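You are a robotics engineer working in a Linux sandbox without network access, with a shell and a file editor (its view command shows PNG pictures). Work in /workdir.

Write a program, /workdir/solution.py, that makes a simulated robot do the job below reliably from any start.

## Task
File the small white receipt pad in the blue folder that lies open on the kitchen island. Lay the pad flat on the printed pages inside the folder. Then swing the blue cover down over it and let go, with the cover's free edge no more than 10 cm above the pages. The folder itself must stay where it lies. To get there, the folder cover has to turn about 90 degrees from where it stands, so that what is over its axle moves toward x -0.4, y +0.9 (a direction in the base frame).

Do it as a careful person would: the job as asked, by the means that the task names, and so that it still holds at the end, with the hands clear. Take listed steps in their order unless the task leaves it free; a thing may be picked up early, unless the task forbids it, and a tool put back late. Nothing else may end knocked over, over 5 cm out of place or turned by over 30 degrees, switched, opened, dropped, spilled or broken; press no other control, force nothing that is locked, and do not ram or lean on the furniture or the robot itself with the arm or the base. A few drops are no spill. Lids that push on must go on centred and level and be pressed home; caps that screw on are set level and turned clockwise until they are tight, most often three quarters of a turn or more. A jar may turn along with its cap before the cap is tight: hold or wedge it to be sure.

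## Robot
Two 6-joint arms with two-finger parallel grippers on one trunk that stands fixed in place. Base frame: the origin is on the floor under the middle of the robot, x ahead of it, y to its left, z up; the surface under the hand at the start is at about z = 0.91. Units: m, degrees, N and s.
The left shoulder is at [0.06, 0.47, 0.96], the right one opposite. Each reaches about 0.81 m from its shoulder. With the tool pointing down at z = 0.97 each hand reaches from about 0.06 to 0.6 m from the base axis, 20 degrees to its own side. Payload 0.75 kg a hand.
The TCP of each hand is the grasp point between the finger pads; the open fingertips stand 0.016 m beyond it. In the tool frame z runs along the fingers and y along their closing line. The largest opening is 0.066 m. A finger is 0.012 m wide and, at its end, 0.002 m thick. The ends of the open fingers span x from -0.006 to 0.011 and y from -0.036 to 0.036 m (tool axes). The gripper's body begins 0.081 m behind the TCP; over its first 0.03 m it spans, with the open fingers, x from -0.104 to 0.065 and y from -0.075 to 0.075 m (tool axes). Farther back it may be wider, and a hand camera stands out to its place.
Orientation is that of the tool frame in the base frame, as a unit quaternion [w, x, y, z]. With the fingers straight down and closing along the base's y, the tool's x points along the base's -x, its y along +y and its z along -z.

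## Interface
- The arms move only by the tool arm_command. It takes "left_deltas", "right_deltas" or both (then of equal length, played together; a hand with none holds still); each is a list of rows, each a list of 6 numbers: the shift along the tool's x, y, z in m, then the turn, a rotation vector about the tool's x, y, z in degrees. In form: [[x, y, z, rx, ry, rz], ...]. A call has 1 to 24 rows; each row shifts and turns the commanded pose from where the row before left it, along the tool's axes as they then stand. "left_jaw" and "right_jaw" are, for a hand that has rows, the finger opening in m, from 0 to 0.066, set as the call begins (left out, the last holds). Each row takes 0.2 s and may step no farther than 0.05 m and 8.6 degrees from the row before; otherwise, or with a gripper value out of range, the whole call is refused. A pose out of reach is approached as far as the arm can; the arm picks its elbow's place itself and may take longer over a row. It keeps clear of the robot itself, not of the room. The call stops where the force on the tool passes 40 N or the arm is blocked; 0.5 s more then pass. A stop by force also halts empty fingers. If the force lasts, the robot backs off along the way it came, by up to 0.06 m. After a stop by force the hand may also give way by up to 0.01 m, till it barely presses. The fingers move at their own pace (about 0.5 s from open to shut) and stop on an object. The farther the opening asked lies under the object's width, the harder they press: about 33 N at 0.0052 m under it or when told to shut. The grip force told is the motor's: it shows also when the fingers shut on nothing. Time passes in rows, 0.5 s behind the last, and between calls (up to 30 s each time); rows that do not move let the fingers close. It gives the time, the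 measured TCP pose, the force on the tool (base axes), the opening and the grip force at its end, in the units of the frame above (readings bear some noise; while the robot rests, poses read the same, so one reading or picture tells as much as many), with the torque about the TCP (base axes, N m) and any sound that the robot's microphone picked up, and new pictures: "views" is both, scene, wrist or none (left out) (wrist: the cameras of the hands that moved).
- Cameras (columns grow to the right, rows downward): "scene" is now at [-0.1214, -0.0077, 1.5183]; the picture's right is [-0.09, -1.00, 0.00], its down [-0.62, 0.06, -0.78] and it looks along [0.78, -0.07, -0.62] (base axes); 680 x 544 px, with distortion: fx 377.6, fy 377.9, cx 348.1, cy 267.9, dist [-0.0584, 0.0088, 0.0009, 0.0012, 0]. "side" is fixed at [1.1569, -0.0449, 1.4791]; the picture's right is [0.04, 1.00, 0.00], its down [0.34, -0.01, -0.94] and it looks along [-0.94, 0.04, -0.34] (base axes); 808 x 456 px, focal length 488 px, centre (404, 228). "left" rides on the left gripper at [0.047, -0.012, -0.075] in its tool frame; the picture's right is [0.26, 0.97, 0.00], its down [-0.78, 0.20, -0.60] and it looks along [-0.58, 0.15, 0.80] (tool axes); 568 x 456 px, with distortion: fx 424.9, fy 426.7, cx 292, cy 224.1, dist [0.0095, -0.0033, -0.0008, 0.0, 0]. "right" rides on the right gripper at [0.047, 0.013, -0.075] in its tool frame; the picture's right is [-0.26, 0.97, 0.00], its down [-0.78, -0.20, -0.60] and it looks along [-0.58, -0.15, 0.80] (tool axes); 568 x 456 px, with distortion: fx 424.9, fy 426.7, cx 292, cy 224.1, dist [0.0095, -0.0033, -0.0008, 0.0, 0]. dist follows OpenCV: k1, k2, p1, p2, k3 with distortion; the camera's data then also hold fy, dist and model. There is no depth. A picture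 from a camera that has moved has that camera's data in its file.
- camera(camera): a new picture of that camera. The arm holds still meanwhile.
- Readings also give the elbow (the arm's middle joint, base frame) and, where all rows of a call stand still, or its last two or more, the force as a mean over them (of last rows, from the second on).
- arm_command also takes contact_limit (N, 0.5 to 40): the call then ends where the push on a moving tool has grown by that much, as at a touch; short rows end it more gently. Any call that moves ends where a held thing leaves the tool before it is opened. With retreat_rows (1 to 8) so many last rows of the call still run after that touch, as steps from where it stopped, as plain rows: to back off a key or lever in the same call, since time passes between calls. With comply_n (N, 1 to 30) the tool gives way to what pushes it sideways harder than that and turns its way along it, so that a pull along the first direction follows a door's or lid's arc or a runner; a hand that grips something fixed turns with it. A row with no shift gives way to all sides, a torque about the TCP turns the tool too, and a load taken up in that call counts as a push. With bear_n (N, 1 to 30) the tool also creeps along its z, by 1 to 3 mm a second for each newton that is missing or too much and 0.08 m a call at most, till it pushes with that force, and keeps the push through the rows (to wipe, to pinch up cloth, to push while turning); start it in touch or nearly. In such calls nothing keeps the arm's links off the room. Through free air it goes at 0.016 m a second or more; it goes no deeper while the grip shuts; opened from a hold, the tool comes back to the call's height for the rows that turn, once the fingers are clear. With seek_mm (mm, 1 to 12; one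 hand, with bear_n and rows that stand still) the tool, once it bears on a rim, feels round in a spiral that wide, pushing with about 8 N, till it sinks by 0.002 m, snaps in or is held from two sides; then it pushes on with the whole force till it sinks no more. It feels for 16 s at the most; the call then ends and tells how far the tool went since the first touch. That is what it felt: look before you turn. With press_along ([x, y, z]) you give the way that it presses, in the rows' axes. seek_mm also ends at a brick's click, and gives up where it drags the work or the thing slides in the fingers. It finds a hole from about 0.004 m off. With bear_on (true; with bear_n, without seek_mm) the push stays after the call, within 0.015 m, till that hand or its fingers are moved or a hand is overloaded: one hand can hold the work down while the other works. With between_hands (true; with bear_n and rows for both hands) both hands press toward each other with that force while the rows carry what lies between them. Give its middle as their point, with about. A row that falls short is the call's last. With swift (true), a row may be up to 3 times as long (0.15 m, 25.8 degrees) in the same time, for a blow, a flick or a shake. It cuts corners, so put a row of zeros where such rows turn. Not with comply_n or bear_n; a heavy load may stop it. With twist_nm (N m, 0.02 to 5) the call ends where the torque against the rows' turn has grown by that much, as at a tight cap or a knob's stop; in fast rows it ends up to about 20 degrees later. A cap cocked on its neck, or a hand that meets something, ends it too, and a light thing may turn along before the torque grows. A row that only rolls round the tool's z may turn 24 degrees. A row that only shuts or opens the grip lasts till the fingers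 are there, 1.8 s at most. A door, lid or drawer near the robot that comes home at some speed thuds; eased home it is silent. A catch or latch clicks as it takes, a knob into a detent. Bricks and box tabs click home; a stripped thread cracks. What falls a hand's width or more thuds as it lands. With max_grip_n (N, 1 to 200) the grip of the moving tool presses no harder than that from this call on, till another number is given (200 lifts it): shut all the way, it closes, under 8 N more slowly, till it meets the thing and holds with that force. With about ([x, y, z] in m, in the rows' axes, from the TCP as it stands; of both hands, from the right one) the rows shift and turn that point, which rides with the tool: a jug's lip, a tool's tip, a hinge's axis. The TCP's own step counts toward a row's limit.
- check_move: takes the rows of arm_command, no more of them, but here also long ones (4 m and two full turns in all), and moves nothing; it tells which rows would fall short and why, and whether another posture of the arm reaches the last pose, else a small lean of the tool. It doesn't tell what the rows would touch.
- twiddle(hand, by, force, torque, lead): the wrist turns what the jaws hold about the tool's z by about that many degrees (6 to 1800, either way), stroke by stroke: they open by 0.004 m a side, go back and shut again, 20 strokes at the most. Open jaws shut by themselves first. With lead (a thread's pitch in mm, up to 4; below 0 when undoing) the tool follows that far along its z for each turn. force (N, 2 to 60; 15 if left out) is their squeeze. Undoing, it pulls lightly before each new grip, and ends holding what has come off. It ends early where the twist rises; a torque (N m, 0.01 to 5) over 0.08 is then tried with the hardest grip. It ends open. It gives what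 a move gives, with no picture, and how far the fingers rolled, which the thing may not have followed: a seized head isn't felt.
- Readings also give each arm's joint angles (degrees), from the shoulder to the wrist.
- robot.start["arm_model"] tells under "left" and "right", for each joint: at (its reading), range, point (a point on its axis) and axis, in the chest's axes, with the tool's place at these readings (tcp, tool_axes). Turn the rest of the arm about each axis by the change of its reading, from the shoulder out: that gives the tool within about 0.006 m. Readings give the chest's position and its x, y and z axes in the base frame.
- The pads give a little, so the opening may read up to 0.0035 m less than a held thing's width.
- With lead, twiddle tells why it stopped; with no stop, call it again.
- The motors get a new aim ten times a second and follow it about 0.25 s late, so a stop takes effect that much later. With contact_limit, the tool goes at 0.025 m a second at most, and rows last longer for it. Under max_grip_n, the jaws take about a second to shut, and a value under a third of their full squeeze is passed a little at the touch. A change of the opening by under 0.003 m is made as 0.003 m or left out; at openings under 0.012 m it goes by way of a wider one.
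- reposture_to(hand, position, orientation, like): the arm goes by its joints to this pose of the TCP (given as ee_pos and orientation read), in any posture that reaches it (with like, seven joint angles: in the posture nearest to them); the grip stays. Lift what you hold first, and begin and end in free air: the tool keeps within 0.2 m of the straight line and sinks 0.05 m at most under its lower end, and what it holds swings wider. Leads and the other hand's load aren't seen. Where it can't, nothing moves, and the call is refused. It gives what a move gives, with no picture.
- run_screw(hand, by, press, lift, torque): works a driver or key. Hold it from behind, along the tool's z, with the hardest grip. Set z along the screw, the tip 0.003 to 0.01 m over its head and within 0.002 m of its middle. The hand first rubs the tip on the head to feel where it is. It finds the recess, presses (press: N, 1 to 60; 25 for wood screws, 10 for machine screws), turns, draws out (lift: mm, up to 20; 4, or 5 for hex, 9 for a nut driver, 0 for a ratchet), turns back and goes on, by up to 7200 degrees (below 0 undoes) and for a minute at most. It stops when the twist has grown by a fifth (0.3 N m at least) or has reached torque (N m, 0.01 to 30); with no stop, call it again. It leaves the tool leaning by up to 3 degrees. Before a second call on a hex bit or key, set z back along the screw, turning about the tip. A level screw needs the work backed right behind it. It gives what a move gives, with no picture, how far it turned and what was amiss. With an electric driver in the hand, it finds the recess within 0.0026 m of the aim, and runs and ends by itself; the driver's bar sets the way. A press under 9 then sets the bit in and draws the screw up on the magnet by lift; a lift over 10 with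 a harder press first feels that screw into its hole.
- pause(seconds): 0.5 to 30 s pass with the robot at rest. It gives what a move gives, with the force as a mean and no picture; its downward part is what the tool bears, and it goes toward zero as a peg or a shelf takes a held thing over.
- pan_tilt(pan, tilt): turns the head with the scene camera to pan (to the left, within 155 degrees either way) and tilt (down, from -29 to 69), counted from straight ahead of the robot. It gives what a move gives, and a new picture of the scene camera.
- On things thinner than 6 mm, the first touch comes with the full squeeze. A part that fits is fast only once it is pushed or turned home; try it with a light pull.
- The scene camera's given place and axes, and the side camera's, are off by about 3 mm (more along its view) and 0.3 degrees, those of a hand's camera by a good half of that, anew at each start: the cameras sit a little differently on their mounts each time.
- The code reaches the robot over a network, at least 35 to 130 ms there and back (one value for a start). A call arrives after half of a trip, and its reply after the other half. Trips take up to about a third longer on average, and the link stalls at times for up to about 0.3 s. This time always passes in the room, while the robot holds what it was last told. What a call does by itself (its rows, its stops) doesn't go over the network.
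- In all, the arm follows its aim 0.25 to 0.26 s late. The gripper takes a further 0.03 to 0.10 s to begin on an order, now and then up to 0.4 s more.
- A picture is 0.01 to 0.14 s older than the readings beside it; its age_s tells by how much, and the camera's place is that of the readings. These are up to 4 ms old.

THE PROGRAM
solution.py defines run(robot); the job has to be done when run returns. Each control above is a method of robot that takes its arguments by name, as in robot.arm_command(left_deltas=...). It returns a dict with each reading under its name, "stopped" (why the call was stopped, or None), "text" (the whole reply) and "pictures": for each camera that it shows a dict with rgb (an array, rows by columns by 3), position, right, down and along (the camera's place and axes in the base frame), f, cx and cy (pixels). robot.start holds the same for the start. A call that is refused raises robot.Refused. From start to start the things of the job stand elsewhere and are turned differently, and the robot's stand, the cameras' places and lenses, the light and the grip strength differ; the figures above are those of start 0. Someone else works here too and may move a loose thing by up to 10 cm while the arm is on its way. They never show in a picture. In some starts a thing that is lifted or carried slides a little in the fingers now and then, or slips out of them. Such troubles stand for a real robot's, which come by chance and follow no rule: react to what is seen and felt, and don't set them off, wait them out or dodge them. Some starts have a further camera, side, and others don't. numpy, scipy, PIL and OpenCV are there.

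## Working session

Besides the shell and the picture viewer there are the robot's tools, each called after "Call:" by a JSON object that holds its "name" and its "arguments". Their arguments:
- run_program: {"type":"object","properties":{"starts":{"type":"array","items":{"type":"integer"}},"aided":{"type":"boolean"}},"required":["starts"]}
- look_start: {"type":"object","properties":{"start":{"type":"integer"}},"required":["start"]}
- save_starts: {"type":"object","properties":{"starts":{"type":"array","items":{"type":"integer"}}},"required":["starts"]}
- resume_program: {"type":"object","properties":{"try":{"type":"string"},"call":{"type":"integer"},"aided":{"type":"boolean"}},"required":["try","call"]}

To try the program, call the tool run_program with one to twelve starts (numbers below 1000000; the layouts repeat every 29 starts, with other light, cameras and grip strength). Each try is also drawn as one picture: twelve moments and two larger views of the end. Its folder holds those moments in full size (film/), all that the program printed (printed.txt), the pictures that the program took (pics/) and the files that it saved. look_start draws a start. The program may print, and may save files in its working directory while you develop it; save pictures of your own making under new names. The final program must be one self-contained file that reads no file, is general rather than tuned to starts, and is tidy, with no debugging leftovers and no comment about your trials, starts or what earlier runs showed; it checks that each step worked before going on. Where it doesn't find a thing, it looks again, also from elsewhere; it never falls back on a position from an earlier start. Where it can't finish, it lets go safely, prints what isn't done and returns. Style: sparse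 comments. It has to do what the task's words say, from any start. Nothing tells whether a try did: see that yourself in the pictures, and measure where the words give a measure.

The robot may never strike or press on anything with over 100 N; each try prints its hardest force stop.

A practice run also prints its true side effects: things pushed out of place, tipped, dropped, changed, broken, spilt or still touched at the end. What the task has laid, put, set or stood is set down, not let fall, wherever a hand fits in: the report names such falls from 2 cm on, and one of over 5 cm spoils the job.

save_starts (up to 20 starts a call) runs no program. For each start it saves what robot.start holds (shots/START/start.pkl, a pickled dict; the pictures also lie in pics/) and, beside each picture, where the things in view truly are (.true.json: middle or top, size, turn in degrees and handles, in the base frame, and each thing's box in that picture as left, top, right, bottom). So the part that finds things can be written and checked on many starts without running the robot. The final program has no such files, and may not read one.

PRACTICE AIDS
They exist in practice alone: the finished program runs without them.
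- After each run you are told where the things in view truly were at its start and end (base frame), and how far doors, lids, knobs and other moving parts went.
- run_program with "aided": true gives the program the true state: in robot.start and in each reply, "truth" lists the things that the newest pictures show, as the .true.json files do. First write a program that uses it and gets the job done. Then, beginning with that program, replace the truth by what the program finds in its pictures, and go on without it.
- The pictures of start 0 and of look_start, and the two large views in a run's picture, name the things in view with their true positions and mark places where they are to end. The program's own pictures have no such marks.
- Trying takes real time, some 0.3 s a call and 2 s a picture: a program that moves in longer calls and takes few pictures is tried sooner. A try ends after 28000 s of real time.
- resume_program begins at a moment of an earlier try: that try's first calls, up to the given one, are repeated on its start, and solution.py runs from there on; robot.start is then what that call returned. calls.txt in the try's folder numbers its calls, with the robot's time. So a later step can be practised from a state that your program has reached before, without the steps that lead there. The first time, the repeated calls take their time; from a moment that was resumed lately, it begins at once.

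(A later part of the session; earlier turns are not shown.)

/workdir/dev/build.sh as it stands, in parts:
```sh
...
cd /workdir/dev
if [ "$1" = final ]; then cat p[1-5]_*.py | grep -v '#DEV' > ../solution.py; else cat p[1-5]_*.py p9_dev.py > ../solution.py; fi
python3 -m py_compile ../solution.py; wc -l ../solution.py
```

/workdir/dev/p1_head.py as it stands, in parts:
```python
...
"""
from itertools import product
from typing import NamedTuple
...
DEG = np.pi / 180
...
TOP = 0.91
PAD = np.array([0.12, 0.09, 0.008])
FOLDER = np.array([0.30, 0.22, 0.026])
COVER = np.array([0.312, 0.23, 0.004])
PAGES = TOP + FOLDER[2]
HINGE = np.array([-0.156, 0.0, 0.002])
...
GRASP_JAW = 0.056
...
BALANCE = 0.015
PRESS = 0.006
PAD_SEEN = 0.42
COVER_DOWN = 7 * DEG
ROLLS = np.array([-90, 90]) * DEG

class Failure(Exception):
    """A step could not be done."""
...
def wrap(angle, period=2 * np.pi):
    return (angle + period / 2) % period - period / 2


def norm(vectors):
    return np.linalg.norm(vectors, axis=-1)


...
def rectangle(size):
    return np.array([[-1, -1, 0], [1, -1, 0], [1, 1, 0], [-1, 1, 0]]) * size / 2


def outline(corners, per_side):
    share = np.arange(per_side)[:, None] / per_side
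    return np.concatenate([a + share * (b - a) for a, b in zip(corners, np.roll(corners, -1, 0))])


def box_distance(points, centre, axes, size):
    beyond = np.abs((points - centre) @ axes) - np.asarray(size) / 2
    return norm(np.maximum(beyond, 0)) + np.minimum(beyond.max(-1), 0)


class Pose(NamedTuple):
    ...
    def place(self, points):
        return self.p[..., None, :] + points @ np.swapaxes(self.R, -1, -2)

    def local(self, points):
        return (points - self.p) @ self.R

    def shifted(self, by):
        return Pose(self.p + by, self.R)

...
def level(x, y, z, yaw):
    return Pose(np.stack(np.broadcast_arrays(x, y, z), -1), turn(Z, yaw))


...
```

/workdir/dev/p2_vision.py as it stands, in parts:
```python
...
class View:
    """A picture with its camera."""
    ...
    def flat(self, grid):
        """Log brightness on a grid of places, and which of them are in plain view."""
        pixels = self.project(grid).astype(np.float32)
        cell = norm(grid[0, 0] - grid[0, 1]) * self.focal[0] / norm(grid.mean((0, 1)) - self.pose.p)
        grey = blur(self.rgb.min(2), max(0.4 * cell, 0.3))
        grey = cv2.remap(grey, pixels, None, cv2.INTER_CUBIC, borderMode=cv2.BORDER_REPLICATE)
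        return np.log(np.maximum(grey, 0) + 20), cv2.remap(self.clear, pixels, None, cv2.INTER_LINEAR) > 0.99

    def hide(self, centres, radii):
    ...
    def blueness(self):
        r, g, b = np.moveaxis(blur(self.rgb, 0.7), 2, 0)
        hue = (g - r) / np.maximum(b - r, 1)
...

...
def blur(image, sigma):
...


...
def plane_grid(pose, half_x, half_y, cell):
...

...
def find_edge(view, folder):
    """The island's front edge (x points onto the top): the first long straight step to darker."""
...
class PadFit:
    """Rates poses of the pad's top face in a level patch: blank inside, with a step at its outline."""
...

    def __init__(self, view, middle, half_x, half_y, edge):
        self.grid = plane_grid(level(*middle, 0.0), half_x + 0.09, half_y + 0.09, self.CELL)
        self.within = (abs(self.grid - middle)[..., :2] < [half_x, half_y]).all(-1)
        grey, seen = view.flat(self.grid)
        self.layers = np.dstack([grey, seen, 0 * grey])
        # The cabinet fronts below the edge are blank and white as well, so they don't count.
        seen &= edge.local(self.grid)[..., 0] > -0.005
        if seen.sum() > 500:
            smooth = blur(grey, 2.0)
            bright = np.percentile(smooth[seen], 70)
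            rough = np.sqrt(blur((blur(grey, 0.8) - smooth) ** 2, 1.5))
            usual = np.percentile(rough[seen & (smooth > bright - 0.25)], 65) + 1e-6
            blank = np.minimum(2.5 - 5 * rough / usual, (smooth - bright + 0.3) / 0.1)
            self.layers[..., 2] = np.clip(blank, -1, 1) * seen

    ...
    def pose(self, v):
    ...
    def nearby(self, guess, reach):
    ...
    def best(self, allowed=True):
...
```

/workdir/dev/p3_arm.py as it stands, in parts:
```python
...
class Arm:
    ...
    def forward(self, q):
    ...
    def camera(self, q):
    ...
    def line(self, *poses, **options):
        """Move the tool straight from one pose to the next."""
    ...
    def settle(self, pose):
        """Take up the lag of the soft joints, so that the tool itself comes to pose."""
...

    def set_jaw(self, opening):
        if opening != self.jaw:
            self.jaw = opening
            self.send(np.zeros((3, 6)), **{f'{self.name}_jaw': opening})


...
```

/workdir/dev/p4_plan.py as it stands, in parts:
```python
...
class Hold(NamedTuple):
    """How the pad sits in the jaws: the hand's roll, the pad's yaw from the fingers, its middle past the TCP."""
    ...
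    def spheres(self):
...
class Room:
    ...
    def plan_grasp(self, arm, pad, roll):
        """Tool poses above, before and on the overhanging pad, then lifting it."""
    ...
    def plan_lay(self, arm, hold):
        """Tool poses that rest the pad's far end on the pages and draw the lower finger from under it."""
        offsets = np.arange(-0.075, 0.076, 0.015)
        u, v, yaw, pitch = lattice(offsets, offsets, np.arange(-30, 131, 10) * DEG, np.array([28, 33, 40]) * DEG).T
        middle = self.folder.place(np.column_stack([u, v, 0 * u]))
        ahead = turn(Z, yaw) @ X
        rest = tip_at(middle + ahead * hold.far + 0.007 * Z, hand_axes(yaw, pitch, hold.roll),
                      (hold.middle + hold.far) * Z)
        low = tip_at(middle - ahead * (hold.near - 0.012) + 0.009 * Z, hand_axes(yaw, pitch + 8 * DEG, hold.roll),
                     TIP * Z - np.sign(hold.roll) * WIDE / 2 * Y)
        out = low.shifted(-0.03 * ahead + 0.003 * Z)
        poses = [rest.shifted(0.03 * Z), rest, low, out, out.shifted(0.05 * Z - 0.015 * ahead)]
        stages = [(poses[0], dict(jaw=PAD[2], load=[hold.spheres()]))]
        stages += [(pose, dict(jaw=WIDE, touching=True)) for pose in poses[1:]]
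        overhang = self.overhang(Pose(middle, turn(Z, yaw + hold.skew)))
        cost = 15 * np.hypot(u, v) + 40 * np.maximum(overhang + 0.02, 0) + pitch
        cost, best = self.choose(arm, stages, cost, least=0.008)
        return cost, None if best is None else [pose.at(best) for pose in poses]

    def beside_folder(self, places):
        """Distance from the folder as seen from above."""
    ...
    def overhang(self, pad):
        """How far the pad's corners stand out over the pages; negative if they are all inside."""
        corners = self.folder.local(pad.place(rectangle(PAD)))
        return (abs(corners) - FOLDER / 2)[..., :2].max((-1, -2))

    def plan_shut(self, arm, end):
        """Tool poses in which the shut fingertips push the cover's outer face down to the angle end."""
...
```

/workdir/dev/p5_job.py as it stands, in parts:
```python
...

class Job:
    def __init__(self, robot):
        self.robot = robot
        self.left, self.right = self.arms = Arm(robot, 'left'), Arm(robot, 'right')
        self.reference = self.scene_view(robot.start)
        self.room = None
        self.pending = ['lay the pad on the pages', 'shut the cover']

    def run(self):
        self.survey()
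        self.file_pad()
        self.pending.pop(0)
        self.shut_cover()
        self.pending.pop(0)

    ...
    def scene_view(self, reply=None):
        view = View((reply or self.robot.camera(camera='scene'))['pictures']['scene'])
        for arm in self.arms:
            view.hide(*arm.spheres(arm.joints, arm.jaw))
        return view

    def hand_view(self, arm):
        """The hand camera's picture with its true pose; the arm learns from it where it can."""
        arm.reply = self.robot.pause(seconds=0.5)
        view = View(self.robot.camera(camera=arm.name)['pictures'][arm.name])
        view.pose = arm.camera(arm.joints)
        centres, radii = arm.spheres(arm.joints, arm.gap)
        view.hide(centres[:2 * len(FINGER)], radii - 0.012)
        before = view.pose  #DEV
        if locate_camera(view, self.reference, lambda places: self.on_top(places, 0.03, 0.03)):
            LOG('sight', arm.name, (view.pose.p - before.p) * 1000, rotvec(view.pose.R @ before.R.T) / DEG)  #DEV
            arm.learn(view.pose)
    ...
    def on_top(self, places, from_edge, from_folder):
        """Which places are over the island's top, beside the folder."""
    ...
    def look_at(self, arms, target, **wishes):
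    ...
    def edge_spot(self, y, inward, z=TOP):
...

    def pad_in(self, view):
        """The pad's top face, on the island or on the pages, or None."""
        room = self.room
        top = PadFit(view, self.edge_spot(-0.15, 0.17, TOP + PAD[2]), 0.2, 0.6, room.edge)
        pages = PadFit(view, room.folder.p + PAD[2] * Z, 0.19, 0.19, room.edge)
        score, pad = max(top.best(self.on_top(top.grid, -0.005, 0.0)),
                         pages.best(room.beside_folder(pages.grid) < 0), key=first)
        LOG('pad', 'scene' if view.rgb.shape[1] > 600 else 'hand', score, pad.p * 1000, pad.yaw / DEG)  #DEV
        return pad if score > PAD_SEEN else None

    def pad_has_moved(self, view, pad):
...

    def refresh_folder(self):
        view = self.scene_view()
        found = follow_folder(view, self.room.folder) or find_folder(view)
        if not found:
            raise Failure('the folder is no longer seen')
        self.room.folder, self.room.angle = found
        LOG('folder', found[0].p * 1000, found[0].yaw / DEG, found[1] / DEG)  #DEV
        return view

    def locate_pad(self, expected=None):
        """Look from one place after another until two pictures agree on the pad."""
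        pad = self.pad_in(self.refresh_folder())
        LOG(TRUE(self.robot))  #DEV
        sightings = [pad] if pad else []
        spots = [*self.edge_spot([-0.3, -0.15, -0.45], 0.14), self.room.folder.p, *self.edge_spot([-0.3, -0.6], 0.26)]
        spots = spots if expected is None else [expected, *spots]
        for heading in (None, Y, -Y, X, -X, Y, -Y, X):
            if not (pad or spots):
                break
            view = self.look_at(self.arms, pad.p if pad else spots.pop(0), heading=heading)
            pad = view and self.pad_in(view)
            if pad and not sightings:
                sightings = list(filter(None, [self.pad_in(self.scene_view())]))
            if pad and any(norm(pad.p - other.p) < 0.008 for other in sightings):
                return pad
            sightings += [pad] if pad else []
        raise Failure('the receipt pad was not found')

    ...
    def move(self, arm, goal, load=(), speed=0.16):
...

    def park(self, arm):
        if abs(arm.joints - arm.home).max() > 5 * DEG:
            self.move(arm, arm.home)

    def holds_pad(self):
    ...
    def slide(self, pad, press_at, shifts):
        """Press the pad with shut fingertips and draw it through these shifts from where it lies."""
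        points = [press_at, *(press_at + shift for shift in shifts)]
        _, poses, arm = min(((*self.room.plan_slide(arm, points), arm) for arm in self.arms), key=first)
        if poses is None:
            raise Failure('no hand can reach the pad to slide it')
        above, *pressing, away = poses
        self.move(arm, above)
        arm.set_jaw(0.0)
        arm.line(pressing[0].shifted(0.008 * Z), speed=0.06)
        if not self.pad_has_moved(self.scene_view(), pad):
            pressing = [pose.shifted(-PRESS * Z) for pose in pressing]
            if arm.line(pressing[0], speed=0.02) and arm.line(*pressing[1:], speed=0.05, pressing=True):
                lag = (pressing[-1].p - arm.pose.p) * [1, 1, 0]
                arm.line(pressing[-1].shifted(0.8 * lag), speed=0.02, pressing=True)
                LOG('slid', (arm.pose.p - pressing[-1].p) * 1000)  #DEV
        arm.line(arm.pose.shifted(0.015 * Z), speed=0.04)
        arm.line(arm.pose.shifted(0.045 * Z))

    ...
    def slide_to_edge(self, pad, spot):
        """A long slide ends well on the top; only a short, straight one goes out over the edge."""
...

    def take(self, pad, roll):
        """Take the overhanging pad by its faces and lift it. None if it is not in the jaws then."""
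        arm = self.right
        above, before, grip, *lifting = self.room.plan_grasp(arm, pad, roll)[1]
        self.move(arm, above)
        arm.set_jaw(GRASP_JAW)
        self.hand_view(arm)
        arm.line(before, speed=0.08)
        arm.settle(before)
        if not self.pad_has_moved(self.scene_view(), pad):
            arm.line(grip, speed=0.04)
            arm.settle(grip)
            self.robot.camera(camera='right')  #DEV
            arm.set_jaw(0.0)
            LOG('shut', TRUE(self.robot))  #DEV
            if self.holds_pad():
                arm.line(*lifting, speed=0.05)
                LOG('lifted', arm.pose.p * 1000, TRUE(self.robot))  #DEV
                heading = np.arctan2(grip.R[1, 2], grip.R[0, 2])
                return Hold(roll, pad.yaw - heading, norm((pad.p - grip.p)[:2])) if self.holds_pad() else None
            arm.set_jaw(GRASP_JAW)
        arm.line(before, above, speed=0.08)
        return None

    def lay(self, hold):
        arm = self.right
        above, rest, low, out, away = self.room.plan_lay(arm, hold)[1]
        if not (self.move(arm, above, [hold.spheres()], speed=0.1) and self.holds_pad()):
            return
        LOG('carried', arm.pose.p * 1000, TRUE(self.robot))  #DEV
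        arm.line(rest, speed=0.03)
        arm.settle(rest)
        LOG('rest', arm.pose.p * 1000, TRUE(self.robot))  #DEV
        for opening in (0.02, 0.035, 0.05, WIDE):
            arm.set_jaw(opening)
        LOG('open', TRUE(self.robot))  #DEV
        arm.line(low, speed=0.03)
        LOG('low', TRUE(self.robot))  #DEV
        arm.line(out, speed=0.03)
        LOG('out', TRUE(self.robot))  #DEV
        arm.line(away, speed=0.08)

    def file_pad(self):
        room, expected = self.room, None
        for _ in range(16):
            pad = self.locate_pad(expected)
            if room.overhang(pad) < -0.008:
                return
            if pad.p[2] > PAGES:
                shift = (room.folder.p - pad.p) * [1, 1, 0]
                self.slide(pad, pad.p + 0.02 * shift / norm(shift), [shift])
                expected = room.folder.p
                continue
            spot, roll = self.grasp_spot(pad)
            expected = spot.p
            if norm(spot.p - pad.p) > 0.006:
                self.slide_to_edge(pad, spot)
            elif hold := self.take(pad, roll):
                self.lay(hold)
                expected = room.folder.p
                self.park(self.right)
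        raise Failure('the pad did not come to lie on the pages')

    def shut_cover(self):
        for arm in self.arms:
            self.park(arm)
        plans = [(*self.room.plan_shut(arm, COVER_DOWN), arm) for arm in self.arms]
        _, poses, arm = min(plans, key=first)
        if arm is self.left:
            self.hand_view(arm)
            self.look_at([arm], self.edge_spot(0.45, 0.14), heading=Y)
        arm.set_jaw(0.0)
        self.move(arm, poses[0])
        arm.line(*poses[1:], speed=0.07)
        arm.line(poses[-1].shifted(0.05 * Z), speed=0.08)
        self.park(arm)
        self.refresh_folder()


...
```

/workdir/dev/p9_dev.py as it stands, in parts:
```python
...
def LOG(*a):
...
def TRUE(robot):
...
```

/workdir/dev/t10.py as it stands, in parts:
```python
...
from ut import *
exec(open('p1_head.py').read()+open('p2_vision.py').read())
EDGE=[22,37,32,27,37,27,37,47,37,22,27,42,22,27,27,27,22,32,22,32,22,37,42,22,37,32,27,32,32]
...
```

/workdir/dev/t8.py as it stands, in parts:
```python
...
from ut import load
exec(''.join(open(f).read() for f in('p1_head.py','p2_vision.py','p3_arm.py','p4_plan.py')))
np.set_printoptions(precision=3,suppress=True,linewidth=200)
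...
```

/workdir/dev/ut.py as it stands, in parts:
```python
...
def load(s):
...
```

View /tmp/m.png

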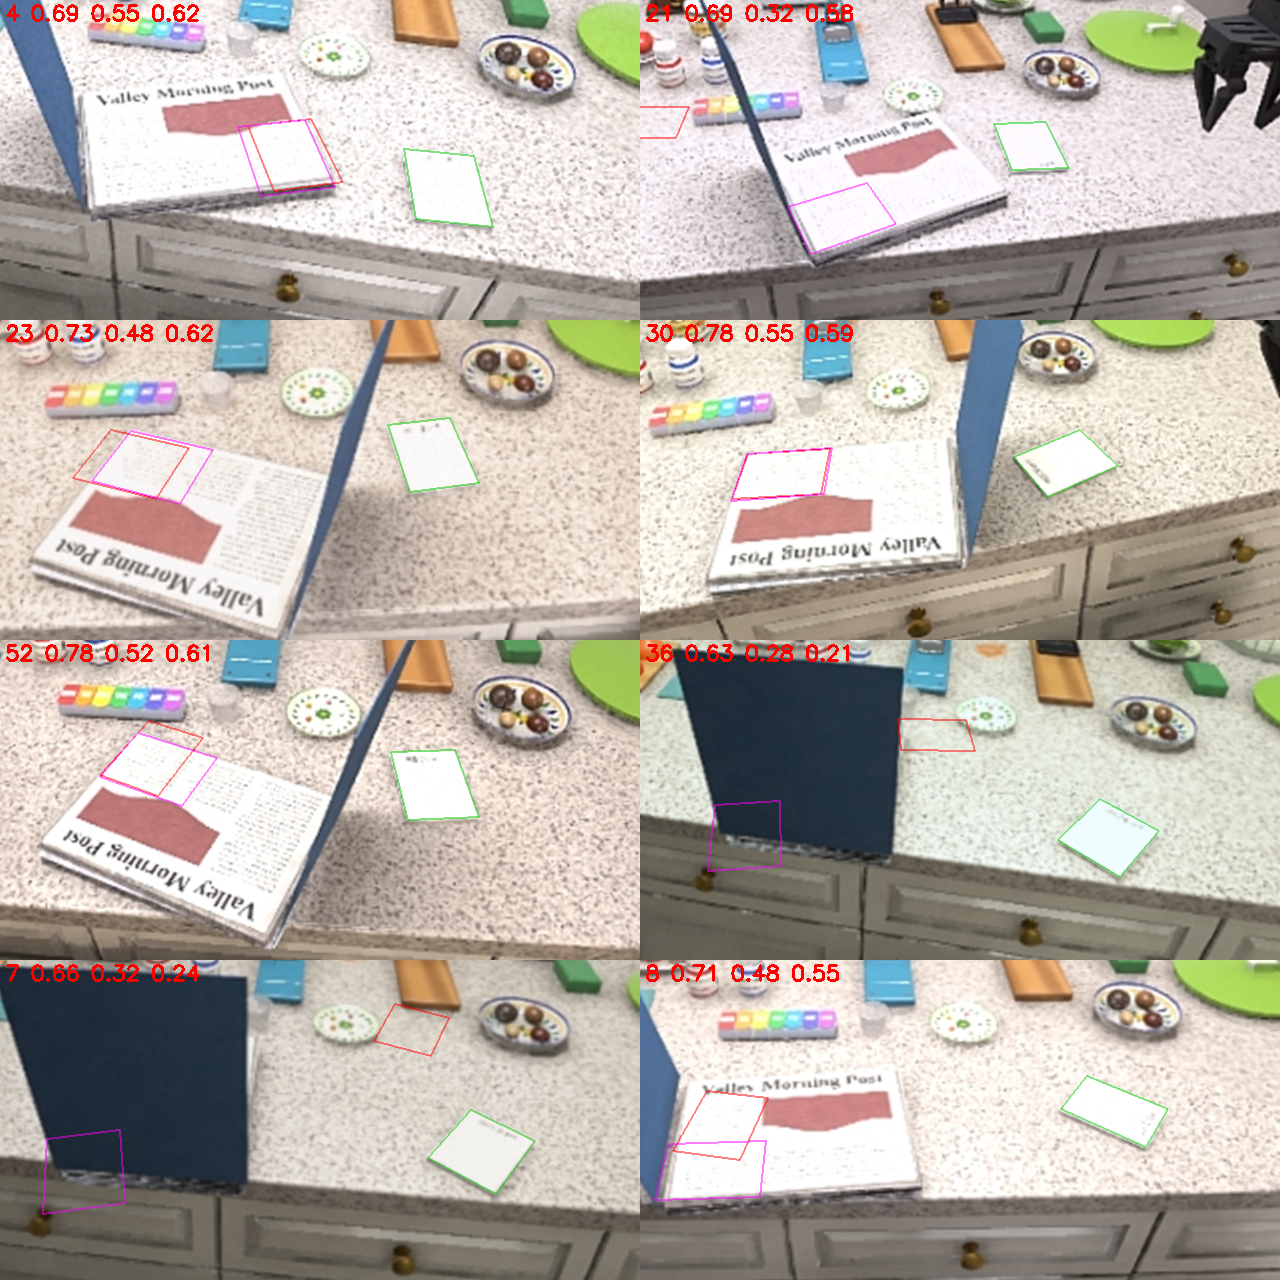

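```bash
cd /workdir/dev && python3 - <<'E'
def sub(f,pairs):
    s=open(f).read()
    for a,b in pairs:
        assert s.count(a)==1,(f,a,s.count(a))
        s=s.replace(a,b)
    open(f,'w').write(s)
sub('p1_head.py',[("from itertools import product","from contextlib import suppress\nfrom functools import cached_property\nfrom itertools import product"),
("PRESS = 0.006\nPAD_SEEN = 0.42\nCOVER_DOWN = 7 * DEG\n","PAD_SEEN = 0.5\nCOVER_SHUT = 14 * DEG\n")])
sub('p2_vision.py',[
("cv2.remap(self.clear, pixels, None, cv2.INTER_LINEAR) > 0.99\n","cv2.remap(self.plain, pixels, None, cv2.INTER_LINEAR) > 0.99\n\n    @cached_property\n    def plain(self):\n        return self.clear * (blur(self.blueness(), 1.5) < 0.2)\n"),
("def __init__(self, view, middle, half_x, half_y, edge):","def __init__(self, view, middle, half_x, half_y, patterned):"),
("""        # The cabinet fronts below the edge are blank and white as well, so they don't count.
        seen &= edge.local(self.grid)[..., 0] > -0.005
""","""        seen &= patterned(self.grid)
""")])
sub('p4_plan.py',[
("ahead * hold.far + 0.007 * Z","ahead * hold.far + 0.011 * Z"),
("(hold.near - 0.012) + 0.009 * Z","(hold.near - 0.012) + 0.013 * Z"),
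('''        """How far the pad's corners stand out over the pages; negative if they are all inside."""
        corners = self.folder.local(pad.place(rectangle(PAD)))
        return (abs(corners) - FOLDER / 2)[..., :2].max((-1, -2))
''','''        """How far the pad's corners stand out over the pages, less a strip where they would prop the cover up."""
        corners = self.folder.local(pad.place(rectangle(PAD))) - 0.025 * X
        return (abs(corners) - FOLDER / 2 + 0.025 * X)[..., :2].max((-1, -2))

    def resting_angle(self, pad):
        """The angle at which the cover meets the pad."""
        return np.arctan2(PAD[2], (self.folder.local(pad.place(rectangle(PAD))) - HINGE)[:, 0].min())
'''),
])
s=open('p5_job.py').read()
a=s.index("    def pad_in(self, view):");b=s.index("    def refresh_folder")
s=s[:a]+'''    def pad_fit(self, view, middle, half_x, half_y):
        """Cabinet fronts and overexposed pages are as blank as the pad, so they don't count beside it."""
        def patterned(places):
            on_pages = places + (view.pose.p - places) * (PAGES - middle[2]) / (view.pose.p[2] - middle[2])
            return self.on_top(places, -0.005, -1) & ((self.room.beside_folder(on_pages) > 0) | (middle[2] > PAGES))
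        return PadFit(view, middle, half_x, half_y, patterned)

    def pad_in(self, view):
        """The pad's top face, on the island or, once it has been carried, on the pages; or None."""
        DUMP(self, view)  #DEV
        top = self.pad_fit(view, self.edge_spot(-0.15, 0.17, TOP + PAD[2]), 0.2, 0.6)
        fits = [top.best(self.on_top(top.grid, -0.005, 0.0))]
        if self.grasp:
            pages = self.pad_fit(view, self.room.folder.p + PAD[2] * Z, 0.19, 0.19)
            fits.append(pages.best(self.room.beside_folder(pages.grid) < 0))
        score, pad = max(fits, key=first)
        LOG('pad', 'scene' if view.rgb.shape[1] > 600 else 'hand', *[f[0] for f in fits], pad.p * 1000, pad.yaw / DEG)  #DEV
        return pad if score > PAD_SEEN else None

    def pad_has_moved(self, pad):
        view = self.scene_view()
        DUMP(self, view)  #DEV
        fit = self.pad_fit(view, pad.p, 0.12, 0.12)
        score, found = fit.best()
        there = fit.nearby([*pad.p[:2], pad.yaw], 0.003)[0]
        LOG('moved?', score, there, (found.p - pad.p) * 1000)  #DEV
        return pad.p[2] < PAGES and not same_place(found, pad) and score > there + 0.12

'''+s[b:]
a=s.index("    def shut_cover(self):")
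s=s[:a]+'''    def plan_push(self, end):
        """The better arm for the cover; a swing that is awkward in one go is split in two."""
        stops = [(end, 0.0)] + [(45 * DEG, 1.2)] * bool(self.room.angle > 65 * DEG)
        plans = []
        for arm, (angle, penalty) in product(self.arms, stops):
            cost, poses = self.room.plan_shut(arm, angle)
            plans.append((cost + penalty, poses, arm))
        LOG('shut costs', *[p[0] for p in plans])  #DEV
        _, poses, arm = min(plans, key=first)
        if poses is None:
            raise Failure('no hand can reach the back of the cover')
        return arm, poses

    def shut_cover(self, pad):
        room = self.room
        end = room.resting_angle(pad) + 3 * DEG
        for _ in range(8):
            self.park(*self.arms)
            self.refresh_folder()
            if room.angle < COVER_SHUT:
                return
            if room.angle < 25 * DEG:
                end = max(end - 3 * DEG, 2 * DEG)
            arm, poses = self.plan_push(end)
            if not arm.sightings:
                self.hand_view(arm)
                self.look_at([arm], self.edge_spot(0.45, 0.14), heading=Y)
                arm, poses = self.plan_push(end)
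            self.park(*(other for other in self.arms if other is not arm))
            arm.set_jaw(0.0)
            self.move(arm, poses[0])
            if not self.folder_has_moved():
                arm.line(*poses[1:], speed=0.07)
                self.robot.camera(camera='scene')  #DEV
                reached = np.argmin([norm(pose.p - arm.pose.p) for pose in poses])
                arm.line(*poses[max(reached - 2, 0):reached + 1][::-1], speed=0.1)
                self.refresh_folder()
        raise Failure('the cover does not stay down')

    def let_go(self):
        """Put a pad that is still held back where it was taken, and draw both hands back."""
        with suppress(Failure, self.robot.Refused):
            if self.grasp and self.holds_pad():
                hold, (above, before, grip, *lifting) = self.grasp
                self.move(self.right, lifting[-1], [hold.spheres()], speed=0.1)
                self.right.line(lifting[0], grip, speed=0.04)
                self.right.set_jaw(GRASP_JAW)
                self.right.line(before, above, speed=0.08)
            if self.room:
                self.park(*self.arms)


def run(robot):
    job = Job(robot)
    try:
        job.run()
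    except (Failure, robot.Refused) as reason:
        job.let_go()
        print(f'Not done: {" and ".join(job.pending)} ({reason}).')
    else:
        print(f'Done: the pad is filed, and the free edge of the cover is '
              f'{100 * COVER[0] * np.sin(job.room.angle):.0f} cm above the pages.')
'''
open('p5_job.py','w').write(s)
sub('p5_job.py',[
("self.room = None\n","self.room = self.grasp = None\n"),
("        self.file_pad()\n","        pad = self.file_pad()\n"),
("        self.shut_cover()\n","        self.shut_cover(pad)\n"),
("any(norm(pad.p - other.p) < 0.008 for other in sightings)","any(same_place(pad, other) for other in sightings)"),
('''        return view

    def locate_pad''','''        return view

    def folder_has_moved(self):
        before = self.room.folder, self.room.angle
        with suppress(Failure):
            self.refresh_folder()
        if norm(self.room.folder.p - before[0].p) > 0.02:
            return True
        self.room.folder, self.room.angle = before
        return False

    def locate_pad'''),
('''    def park(self, arm):
        if abs(arm.joints - arm.home).max() > 5 * DEG:
            self.move(arm, arm.home)
''','''    def park(self, *arms):
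        for arm in arms:
            if abs(arm.joints - arm.home).max() > 5 * DEG:
                self.move(arm, arm.home)
'''),
('''        arm.line(pressing[0].shifted(0.008 * Z), speed=0.06)
        if not self.pad_has_moved(self.scene_view(), pad):
            pressing = [pose.shifted(-PRESS * Z) for pose in pressing]
            if arm.line(pressing[0], speed=0.02) and arm.line(*pressing[1:], speed=0.05, pressing=True):
''','''        leaning = pad.p[2] < PAGES and self.room.beside_folder(pad.place(outline(rectangle(PAD), 4))).min() < 0
        arm.line(pressing[0].shifted((0.03 if leaning else 0.006) * Z), speed=0.05)
        if not self.pad_has_moved(pad) and arm.touch_down(0.04 if leaning else 0.02):
            pressing = [pose.shifted((arm.forward(arm.goal).p - pose.p) * Z) for pose in pressing]
            if arm.line(*pressing[1:], speed=0.05, pressing=True):
'''),
("        above, before, grip, *lifting = self.room.plan_grasp(arm, pad, roll)[1]\n",
 "        above, before, grip, *lifting = poses\n"),
("def take(self, pad, roll):","def take(self, pad, roll, poses):"),
("self.pad_has_moved(self.scene_view(), pad):\n            arm.line(grip","self.pad_has_moved(pad):\n            arm.line(grip"),
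('''                arm.line(*lifting, speed=0.05)
                LOG('lifted', arm.pose.p * 1000, TRUE(self.robot))  #DEV
                heading = np.arctan2(grip.R[1, 2], grip.R[0, 2])
                return Hold(roll, pad.yaw - heading, norm((pad.p - grip.p)[:2])) if self.holds_pad() else None
''','''                hold = Hold(roll, pad.yaw - np.arctan2(grip.R[1, 2], grip.R[0, 2]), norm((pad.p - grip.p)[:2]))
                self.grasp = hold, poses
                arm.line(*lifting, speed=0.05)
                LOG('lifted', arm.pose.p * 1000, TRUE(self.robot))  #DEV
                return hold if self.holds_pad() else None
'''),
('''        above, rest, low, out, away = self.room.plan_lay(arm, hold)[1]
''','''        self.folder_has_moved()
        poses = self.room.plan_lay(arm, hold)[1]
        if poses is None:
            raise Failure('the pages are out of reach')
        above, rest, low, out, away = poses
'''),
("        arm.line(low, speed=0.03)\n","        arm.line(low, speed=0.03)\n        arm.settle(low)\n"),
("        arm.line(out, speed=0.03)\n","        arm.line(arm.forward(arm.goal).shifted(out.p - low.p), speed=0.03)\n"),
("                return\n            if pad.p[2] > PAGES:","                return pad\n            if pad.p[2] > PAGES:"),
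('''            if norm(spot.p - pad.p) > 0.006:
                self.slide_to_edge(pad, spot)
            elif hold := self.take(pad, roll):
''','''            poses = room.plan_grasp(self.right, pad, roll)[1]
            if norm(spot.p - pad.p) > 0.006 or poses is None:
                self.slide_to_edge(pad, spot)
            elif hold := self.take(pad, roll, poses):
'''),
("class Job:","def same_place(pad, other):\n    return norm(pad.p - other.p) < 0.009 and abs(wrap(pad.yaw - other.yaw, np.pi)) < 6 * DEG\n\n\nclass Job:"),
])
sub('p3_arm.py',[("    def set_jaw(self",'''    def touch_down(self, reach):
        """Lower the tool in small steps until it no longer follows."""
        step, held_up = 0.002, 0.0
        for _ in range(round(reach / step)):
            height = self.pose.p[2]
            if not self.line(self.forward(self.goal).shifted(-step * Z), speed=0.02):
                return False
            missing = step - (height - self.pose.p[2])
            held_up = held_up + missing if missing > step / 2 else 0.0
            if held_up > 0.0025:
                return True
        return False

    def set_jaw(self''')])
open('p9_dev.py','a').write('''import pickle
_n = [0]
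def DUMP(job, view):
    _n[0] += 1
    pickle.dump(dict(rgb=view.rgb.astype(np.uint8), clear=view.clear.astype(np.uint8), pose=tuple(view.pose), focal=view.focal, centre=view.centre, dist=view.dist,
        edge=tuple(job.room.edge), folder=tuple(job.room.folder), angle=job.room.angle, carried=bool(job.grasp)), open('view%02d.pkl' % _n[0], 'wb'))
    LOG('  view', _n[0])
''')
E
./build.sh; python3 -m pyflakes ../solution.py 2>&1 | head; grep '^folder' ../runs/009_start5/log.txt; df -h /workdir | tail -1
```

```text
1211 ../solution.py
python3.13: No module named pyflakes
folder [449.2  -7.4 936. ] -100.11 100.42 edge [ 273.2 -109.4  910. ] 0.00
folder [449.3  -7.4 936. ] -100.11 100.42
folder [449.5  -7.3 936. ] -100.16 100.48
folder [449.5  -7.4 936. ] -100.12 100.49
folder [442.7 -10.3 936. ] -99.84 5.47
/dev/vda        252G  1.9G   80G   3% /
```

Call:
{"name": "run_program", "arguments": {"starts": [4,30], "aided": true}}

```text
start 4: the program ran to its end; ended at 32 s after 16 calls; force stops 0; side effects: none; picture: runs/010_start4/film.png
truly, at the start (base frame, m): receipt pad middle [0.47, -0.214, 0.914], turned -86.0 degrees; blue folder middle [0.484, 0.101, 0.923], turned -69.0 degrees; folder cover middle [0.418, 0.272, 1.092], turned to 100.0 degrees (shut 0.0, open 170.0)
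truly, at the end (base frame, m): receipt pad middle [0.47, -0.214, 0.914], turned -86.0 degrees; blue folder middle [0.484, 0.101, 0.923], turned -69.0 degrees; folder cover middle [0.418, 0.272, 1.092], turned to 100.0 degrees (shut 0.0, open 170.0)
truly, parts that move: folder cover turns from 0 (shut) to 170 (open) degrees: 100 at the start, 100 to 100 on the way, 100 at the end; island tool top drawer slides from 0 (shut) to 368 (open) mm: 0 at the start, 0 to 0 on the way, 0 at the end; salad spinner crank turns from 0 (shut) to 360 (open) degrees: 0 at the start, 0 to 0 on the way, 0 at the end; island pill drawer slides from 0 (shut) to 368 (open) mm: 0 at the start, 0 to 0 on the way, 0 at the end
Not done: lay the pad on the pages and shut the cover (the edge of the island could not be measured).

start 30: the program ran to its end; ended at 137 s after 75 calls; force stops 0; side effects: none; picture: runs/010_start30/film.png
truly, at the start (base frame, m): receipt pad middle [0.489, -0.279, 0.914], turned 16.0 degrees; blue folder middle [0.47, 0.034, 0.923], turned 84.0 degrees; folder cover middle [0.449, -0.149, 1.092], turned to 100.0 degrees (shut 0.0, open 170.0)
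truly, at the end (base frame, m): receipt pad middle [0.387, -0.282, 0.914], turned 14.0 degrees; blue folder middle [0.47, 0.034, 0.923], turned 84.0 degrees; folder cover middle [0.449, -0.149, 1.092], turned to 100.0 degrees (shut 0.0, open 170.0)
truly, parts that move: folder cover turns from 0 (shut) to 170 (open) degrees: 100 at the start, 100 to 100 on the way, 100 at the end; island tool top drawer slides from 0 (shut) to 368 (open) mm: 0 at the start, 0 to 0 on the way, 0 at the end; island pill drawer slides from 0 (shut) to 368 (open) mm: 0 at the start, 0 to 0 on the way, 0 at the end; island tool second drawer slides from 0 (shut) to 368 (open) mm: 0 at the start, 0 to 0 on the way, 0 at the end
Not done: lay the pad on the pages and shut the cover (no clear way for the right arm).
```

```bash
cd /workdir; for s in 4 30; do grep -v '^folder' runs/010_start$s/log.txt | cut -c1-170; echo; done; python3 mont.py /tmp/m.png 2 1 $(ls runs/010_start4/pics/*_right.png | tail -4)
```

```text
sight right [ 6.8 -1.3  1.8] [1.6 0.9 1.5]
    . 8.00 r [ 463 -489 1076] err [-1  1  1] lag 3 F 16 gap 66.00  
sight right [ 2.1 -1.8  2.7] [ 0.   0.2 -0.4]
    . 13.30 r [ 476 -368 1055] err [  10 -109  -19] lag 10 F 15 gap 66.00  
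    . 16.60 r [ 466 -260 1071] err [-1 -1 -4] lag 12 F 14 gap 66.00  
sight right [ 1.4 -0.6 -0.3] [-0.2  0.   0.2]
edge fit 17.91 -0.70 30 0.42
    . 21.10 r [ 466 -511 1075] err [ 1 -2  0] lag 1 F 18 gap 66.00  
sight right [-0.5 -1.3  0. ] [ 0.3 -0.3  0.1]
edge fit 18.11 -0.23 37 0.47
    . 25.90 r [ 470 -411 1075] err [-2  0 -2] lag 7 F 15 gap 66.00  
sight right [ 0.6  1.8 -0.3] [-0.1  0.1  0.1]
edge fit 18.09 -0.24 46 0.55
    . 32.40 r [ 308 -467 1158] err [ 2  1 -2] lag 8 F 8 gap 66.00  

sight right [-1.8  0.6 -1.2] [ 0.1 -2.   1.1]
    . 8.40 r [ 410 -489 1078] err [0 2 3] lag 3 F 5 gap 66.00  
sight right [ 0.6 -0.3  0.6] [-0.1  0.2 -0.3]
    . 13.80 r [ 422 -368 1054] err [   8 -109  -19] lag 8 F 18 gap 66.00  
    . 17.30 r [ 413 -260 1071] err [-1 -1 -4] lag 9 F 16 gap 66.00  
sight right [2.9 1.  1.8] [-0.1  0.2  0. ]
edge fit 3.86 0.09 28 0.48
    . 21.90 r [ 413 -507 1075] err [2 1 0] lag 2 F 17 gap 66.00  
sight right [-0.7 -0.  -1.7] [-0.3  0.  -0.1]
edge fit 3.97 -0.01 34 0.57
    . 27.10 r [ 418 -410 1075] err [ 0  2 -2] lag 6 F 14 gap 66.00  
sight right [-1.2  1.4  0.7] [-0.5 -0.  -0.1]
edge fit 4.00 -0.01 50 0.71
edge [ 375. -397.  910.] -0.01
  view 1
pad scene 0.79 [ 492.  -276.6  918. ] 105.77
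TRUE [0.489, -0.279, 0.914] yaw 16.0 tilt 0 z [0.91, 0.918]
    . 32.50 r [ 495 -274 1090] err [0 1 2] lag 1 F 16 gap 66.00  
sight right [ 0.8 -1.   0.4] [ 0.3  0.3 -0. ]
  view 2
pad hand 0.76 [ 492.2 -275.   918. ] 105.09
roll -1.57 spot [ 390. -275.  918.] 2.23
    . 38.10 r [ 502 -275  983] err [ 1  0 -1] lag 2 F 21 gap 66.00  
    . 39.80 r [ 503 -275  984] err [2 0 0] lag 2 F 18 gap 0.00  
    . 42.00 r [ 501 -275  940] err [0 0 0] lag 5 F 6 gap 0.00  
  view 3
moved? 0.42 0.40 [ 1.4 -2.8  0. ]
    . 43.90 r [ 501 -275  937] err [0 0 0] lag 4 F 6 gap 0.00  
    . 45.10 r [ 501 -275  937] err [0 0 2] lag 6 F 11 gap 0.00  
    . 46.30 r [ 501 -275  937] err [0 0 4] lag 8 F 17 gap 0.00  
    . 48.60 r [ 455 -277  937] err [ 6 -2  3] lag 11 F 25 gap 0.00  
    . 50.00 r [ 452 -277  937] err [ 8 -3  3] lag 13 F 26 gap 0.00  
slid [ 2.9 -1.7  3.2]
    . 52.00 r [ 453 -275  948] err [ 1  1 -4] lag 16 F 8 gap 0.00  
    . 53.40 r [ 453 -276  989] err [ 0  0 -4] lag 16 F 9 gap 0.00  
  view 4
pad scene 0.68 [ 440.2 -276.7  918. ] 105.74
TRUE [0.438, -0.28, 0.914] yaw 16.0 tilt 0 z [0.91, 0.918]
    . 56.80 r [ 445 -268 1084] err [-1  1 -4] lag 11 F 17 gap 0.00  
    . 58.90 r [ 445 -269 1084] err [-1  0 -3] lag 10 F 2 gap 66.00  
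sight right [-0.8  1.4 -0.4] [-0.3 -0.2  0.1]
  view 5
pad hand 0.72 [ 443.6 -275.3  918. ] 105.92
roll -1.57 spot [ 390.  -275.3  918. ] 2.20
    . 64.60 r [ 465 -274  985] err [2 1 1] lag 1 F 18 gap 66.00  
    . 66.20 r [ 465 -275  985] err [2 1 1] lag 1 F 11 gap 0.00  
    . 68.50 r [ 462 -275  939] err [ 0  0 -1] lag 4 F 7 gap 0.00  
  view 6
moved? 0.52 0.50 [-1.3 -0.8  0. ]
    . 70.30 r [ 461 -276  936] err [-1 -1 -1] lag 3 F 8 gap 0.00  
    . 71.50 r [ 462 -276  936] err [-1  0  1] lag 5 F 6 gap 0.00  
    . 72.80 r [ 462 -275  936] err [0 0 3] lag 7 F 11 gap 0.00  
    . 75.00 r [ 416 -276  936] err [ 7 -1  2] lag 12 F 23 gap 0.00  
    . 76.40 r [ 411 -276  936] err [ 7 -1  2] lag 12 F 24 gap 0.00  
slid [ 1.8 -0.9  2.4]
    . 78.40 r [ 413 -276  948] err [ 2  0 -3] lag 13 F 9 gap 0.00  
    . 79.90 r [ 414 -276  989] err [ 1  1 -4] lag 14 F 9 gap 0.00  
  view 7
pad scene 0.66 [ 386.6 -277.4  918. ] 105.24
TRUE [0.385, -0.28, 0.914] yaw 15.0 tilt 0 z [0.91, 0.918]
    . 83.40 r [ 391 -270 1086] err [ 1 -1 -2] lag 8 F 15 gap 0.00  
    . 86.00 r [ 390 -270 1085] err [ 0 -1 -3] lag 8 F 3 gap 66.00  
sight right [2.6 0.2 0.8] [-0.1  0.6  0. ]
  view 8
pad hand 0.64 [ 389.4 -275.6  918. ] 104.71
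roll -1.57 spot [ 390.  -275.6  918. ] 2.19
    . 93.00 r [ 312 -318  986] err [ 15 -43 -50] lag 4 F 13 gap 66.00  
    . 96.60 r [ 294 -276 1031] err [ 1 -1 -2] lag 4 F 14 gap 66.00  
    . 98.00 r [ 294 -276 1033] err [ 0 -1 -1] lag 2 F 10 gap 56.10  
no sight
    . 102.00 r [ 296 -277  922] err [ 2 -2 -1] lag 3 F 7 gap 56.10  
    . 103.40 r [ 295 -277  923] err [ 3 -3 -1] lag 4 F 6 gap 56.10  
  view 9
moved? 0.77 0.75 [-2.1 -2.   0. ]
    . 106.70 r [ 356 -275  926] err [2 0 3] lag 3 F 11 gap 56.10  
    . 108.00 r [ 355 -275  922] err [3 0 1] lag 4 F 7 gap 56.10  
    . 109.70 r [ 355 -275  923] err [3 0 2] lag 5 F 1 gap 9.50  
shut TRUE [0.386, -0.28, 0.917] yaw 15.0 tilt 4 z [0.91, 0.923]
    . 112.90 r [ 395 -277  988] err [ 1 -1  0] lag 10 F 11 gap 7.10  
lifted [ 395.1 -277.1  988.3] TRUE [0.426, -0.281, 0.976] yaw 16.0 tilt 15 z [0.959, 0.994]
    . 123.50 r [ 395 -276  988] err [ 1 -1  0] lag 10 F 12 gap 7.10  
    . 126.90 r [ 357 -276  929] err [ 4 -1  5] lag 10 F 12 gap 7.80  
    . 129.50 r [ 357 -276  929] err [ 4 -1  6] lag 11 F 2 gap 56.40  
    . 132.70 r [ 295 -275 1033] err [ 2  0 -1] lag 7 F 11 gap 56.40  
    . 137.10 r [ 305 -468 1159] err [ 2  0 -1] lag 7 F 9 gap 56.40  
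```

View /tmp/m.png

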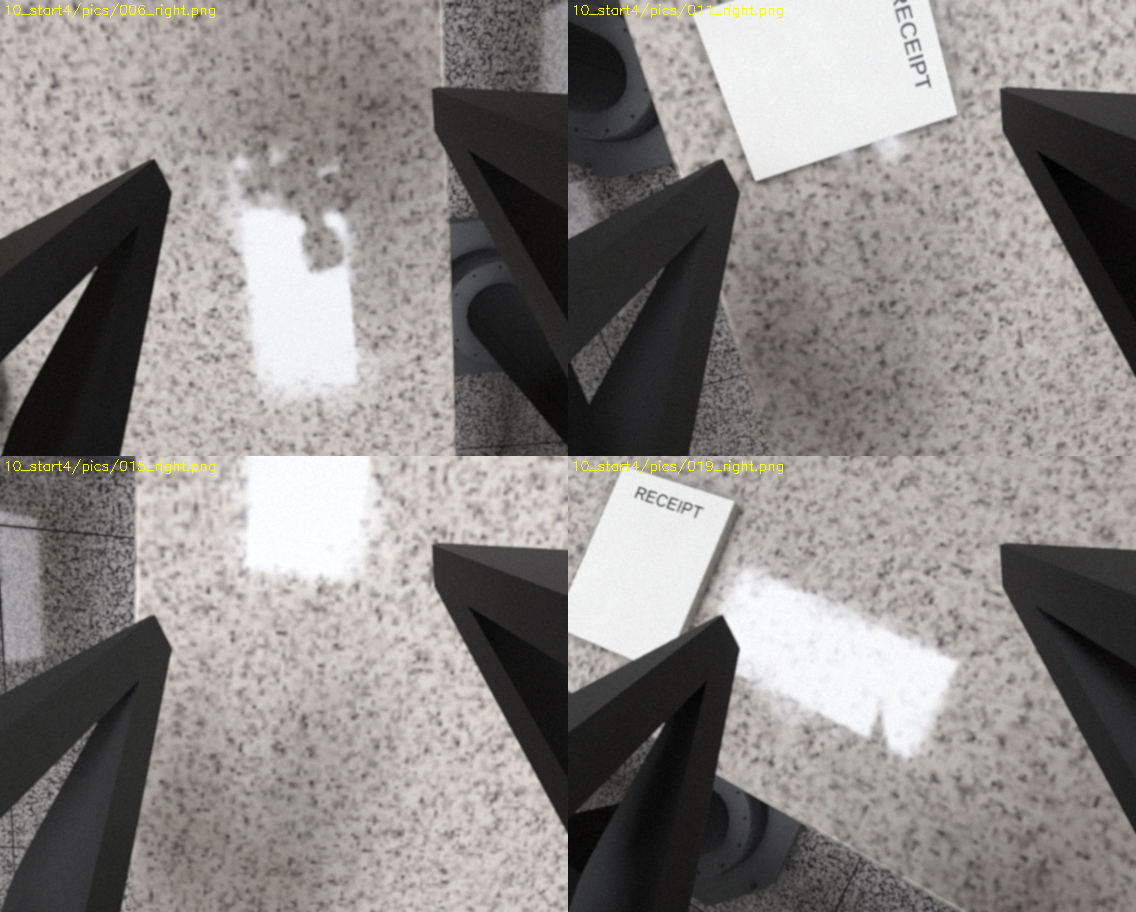

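```bash
cd /workdir/dev; grep '^folder' ../runs/010_start4/log.txt; cat > t11.py <<'E'
import os,time,pickle
from ut import *
exec(open('p1_head.py').read()+open('p2_vision.py').read())
EDGE=[22,37,32,27,37,27,37,47,37,22,27,42,22,27,27,27,22,32,22,32,22,37,42,22,37,32,27,32,32]
for s in sorted(map(int,os.listdir('../shots'))):
    d,th=load(s);v=View(d['pictures']['scene']);t=time.time()
    tf=th['blue folder'];f=level(*tf['centre'][:2],PAGES,tf['yaw']*DEG);e=find_edge(v,f)
    ex=e.p[0]-np.tan(e.yaw)*(-.3-e.p[1])
    print('%d: %.0f %.1f (%.0f)'%(s,ex*1000-EDGE[s%29]*10,e.yaw/DEG,f.place(rectangle(FOLDER))[:,0].min()*1000-EDGE[s%29]*10),end=' | ')
E
python3 t11.py
```

```text
folder [490.6 102.6 936. ] -68.62 100.20 edge [424.6   0.6 910. ] 0.00
0: 4 0.0 (-30) | 1: -2 0.5 (-25) | 2: 1 0.0 (-19) | 3: -2 0.0 (49) | 4: 55 0.0 (-42) | 5: 3 0.0 (35) | 6: 6 0.0 (-21) | 7: -5 -0.5 (-35) | 8: 6 0.0 (-25) | 9: 1 0.0 (-44) | 10: -4 0.0 (8) | 11: -4 0.0 (-14) | 12: -1 0.0 (-7) | 13: -4 0.0 (-9) | 14: 77 -0.5 (-32) | 15: 5 0.0 (-29) | 16: -1 0.0 (-37) | 17: 6 0.0 (-13) | 18: -3 0.0 (-42) | 19: 4 -0.5 (29) | 20: 3 0.0 (59) | 21: 10 0.0 (-13) | 22: -5 -0.5 (-32) | 23: -4 0.0 (-35) | 24: 1 0.0 (-7) | 25: 3 0.0 (-17) | 26: -1 0.0 (-26) | 27: -1 0.0 (-38) | 28: 5 0.0 (-11) | 29: 4 0.0 (-30) | 30: 1 0.0 (-25) | 31: 3 0.0 (-19) | 32: 9 0.5 (49) | 33: 50 0.5 (-42) | 34: 0 0.0 (35) | 35: 1 0.0 (-21) | 36: -8 0.0 (-35) | 37: -7 0.0 (-25) | 38: -4 0.0 (-44) | 39: 3 0.0 (8) | 40: 2 0.0 (-14) | 41: -4 -0.5 (-7) | 42: -2 -0.5 (-9) | 43: 87 0.0 (-32) | 44: 5 0.5 (-29) | 45: -1 0.0 (-37) | 46: -4 -0.5 (-13) | 47: -6 0.0 (-42) | 48: 138 0.0 (29) | 49: -3 0.0 (59) | 50: -1 0.0 (-13) | 51: -1 0.0 (-32) | 52: -1 0.0 (-35) | 53: -1 0.0 (-7) | 54: -1 0.0 (-17) | 55: -5 0.0 (-26) | 56: 104 0.0 (-38) |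 57: 28 0.0 (-11) | 58: 9 0.0 (-30) | 65: 11 0.0 (-35) | 
```

```bash
cd /workdir/dev; cat > t12.py <<'E'
import os,time,pickle,sys
from ut import *
exec(open('p1_head.py').read()+open('p2_vision.py').read())
EDGE=[22,37,32,27,37,27,37,47,37,22,27,42,22,27,27,27,22,32,22,32,22,37,42,22,37,32,27,32,32]
out=[]
for s in map(int,sys.argv[1:]):
    d,th=load(s);v=View(d['pictures']['scene'])
    tf=th['blue folder'];f=level(*tf['centre'][:2],PAGES,tf['yaw']*DEG)
    grid=plane_grid(level(EDGE[s%29]/100+.02,f.p[1]-.1,TOP,0.),.15,.55,.001)[:,::4]
    grey,seen=v.flat(grid);seen&=box_distance(grid,*f,FOLDER+[.08,.08,.1])>0
    step=np.clip(gaussian_filter1d(grey,2.0,axis=0,order=1),-.04,.04);pr=(step*seen).sum(1)/np.maximum(seen.sum(1),60)
    ro=np.minimum(abs(grey-gaussian_filter1d(grey,1.5,axis=1)),.05);ro=(ro*seen).sum(1)/np.maximum(seen.sum(1),60)
    im=np.dstack([np.clip(np.exp(grey)-20,0,255)]*3).astype(np.uint8);im[~seen,0]=0
    pl=np.full((len(pr),130,3),255,np.uint8);cv2.line(pl,(0,130),(130,130),(0,200,0));cv2.line(pl,(50,0),(50,300),(200,200,200))
    cv2.polylines(pl,[np.c_[50+pr*2000,np.arange(len(pr))].astype(np.int32)],False,(0,0,255))
    cv2.polylines(pl,[np.c_[ro*3000,np.arange(len(pr))].astype(np.int32)],False,(255,0,0))
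    o=np.hstack([im,pl])[::-1].copy();cv2.putText(o,str(s),(5,20),0,.7,(0,0,255),2);out.append(o)
cv2.imwrite('/tmp/m.png',np.vstack([np.hstack(out[i:i+3]) for i in range(0,len(out),3)]))
E
python3 t12.py 4 14 33 43 48 56 57 7 0
```

```text
(no output)
```

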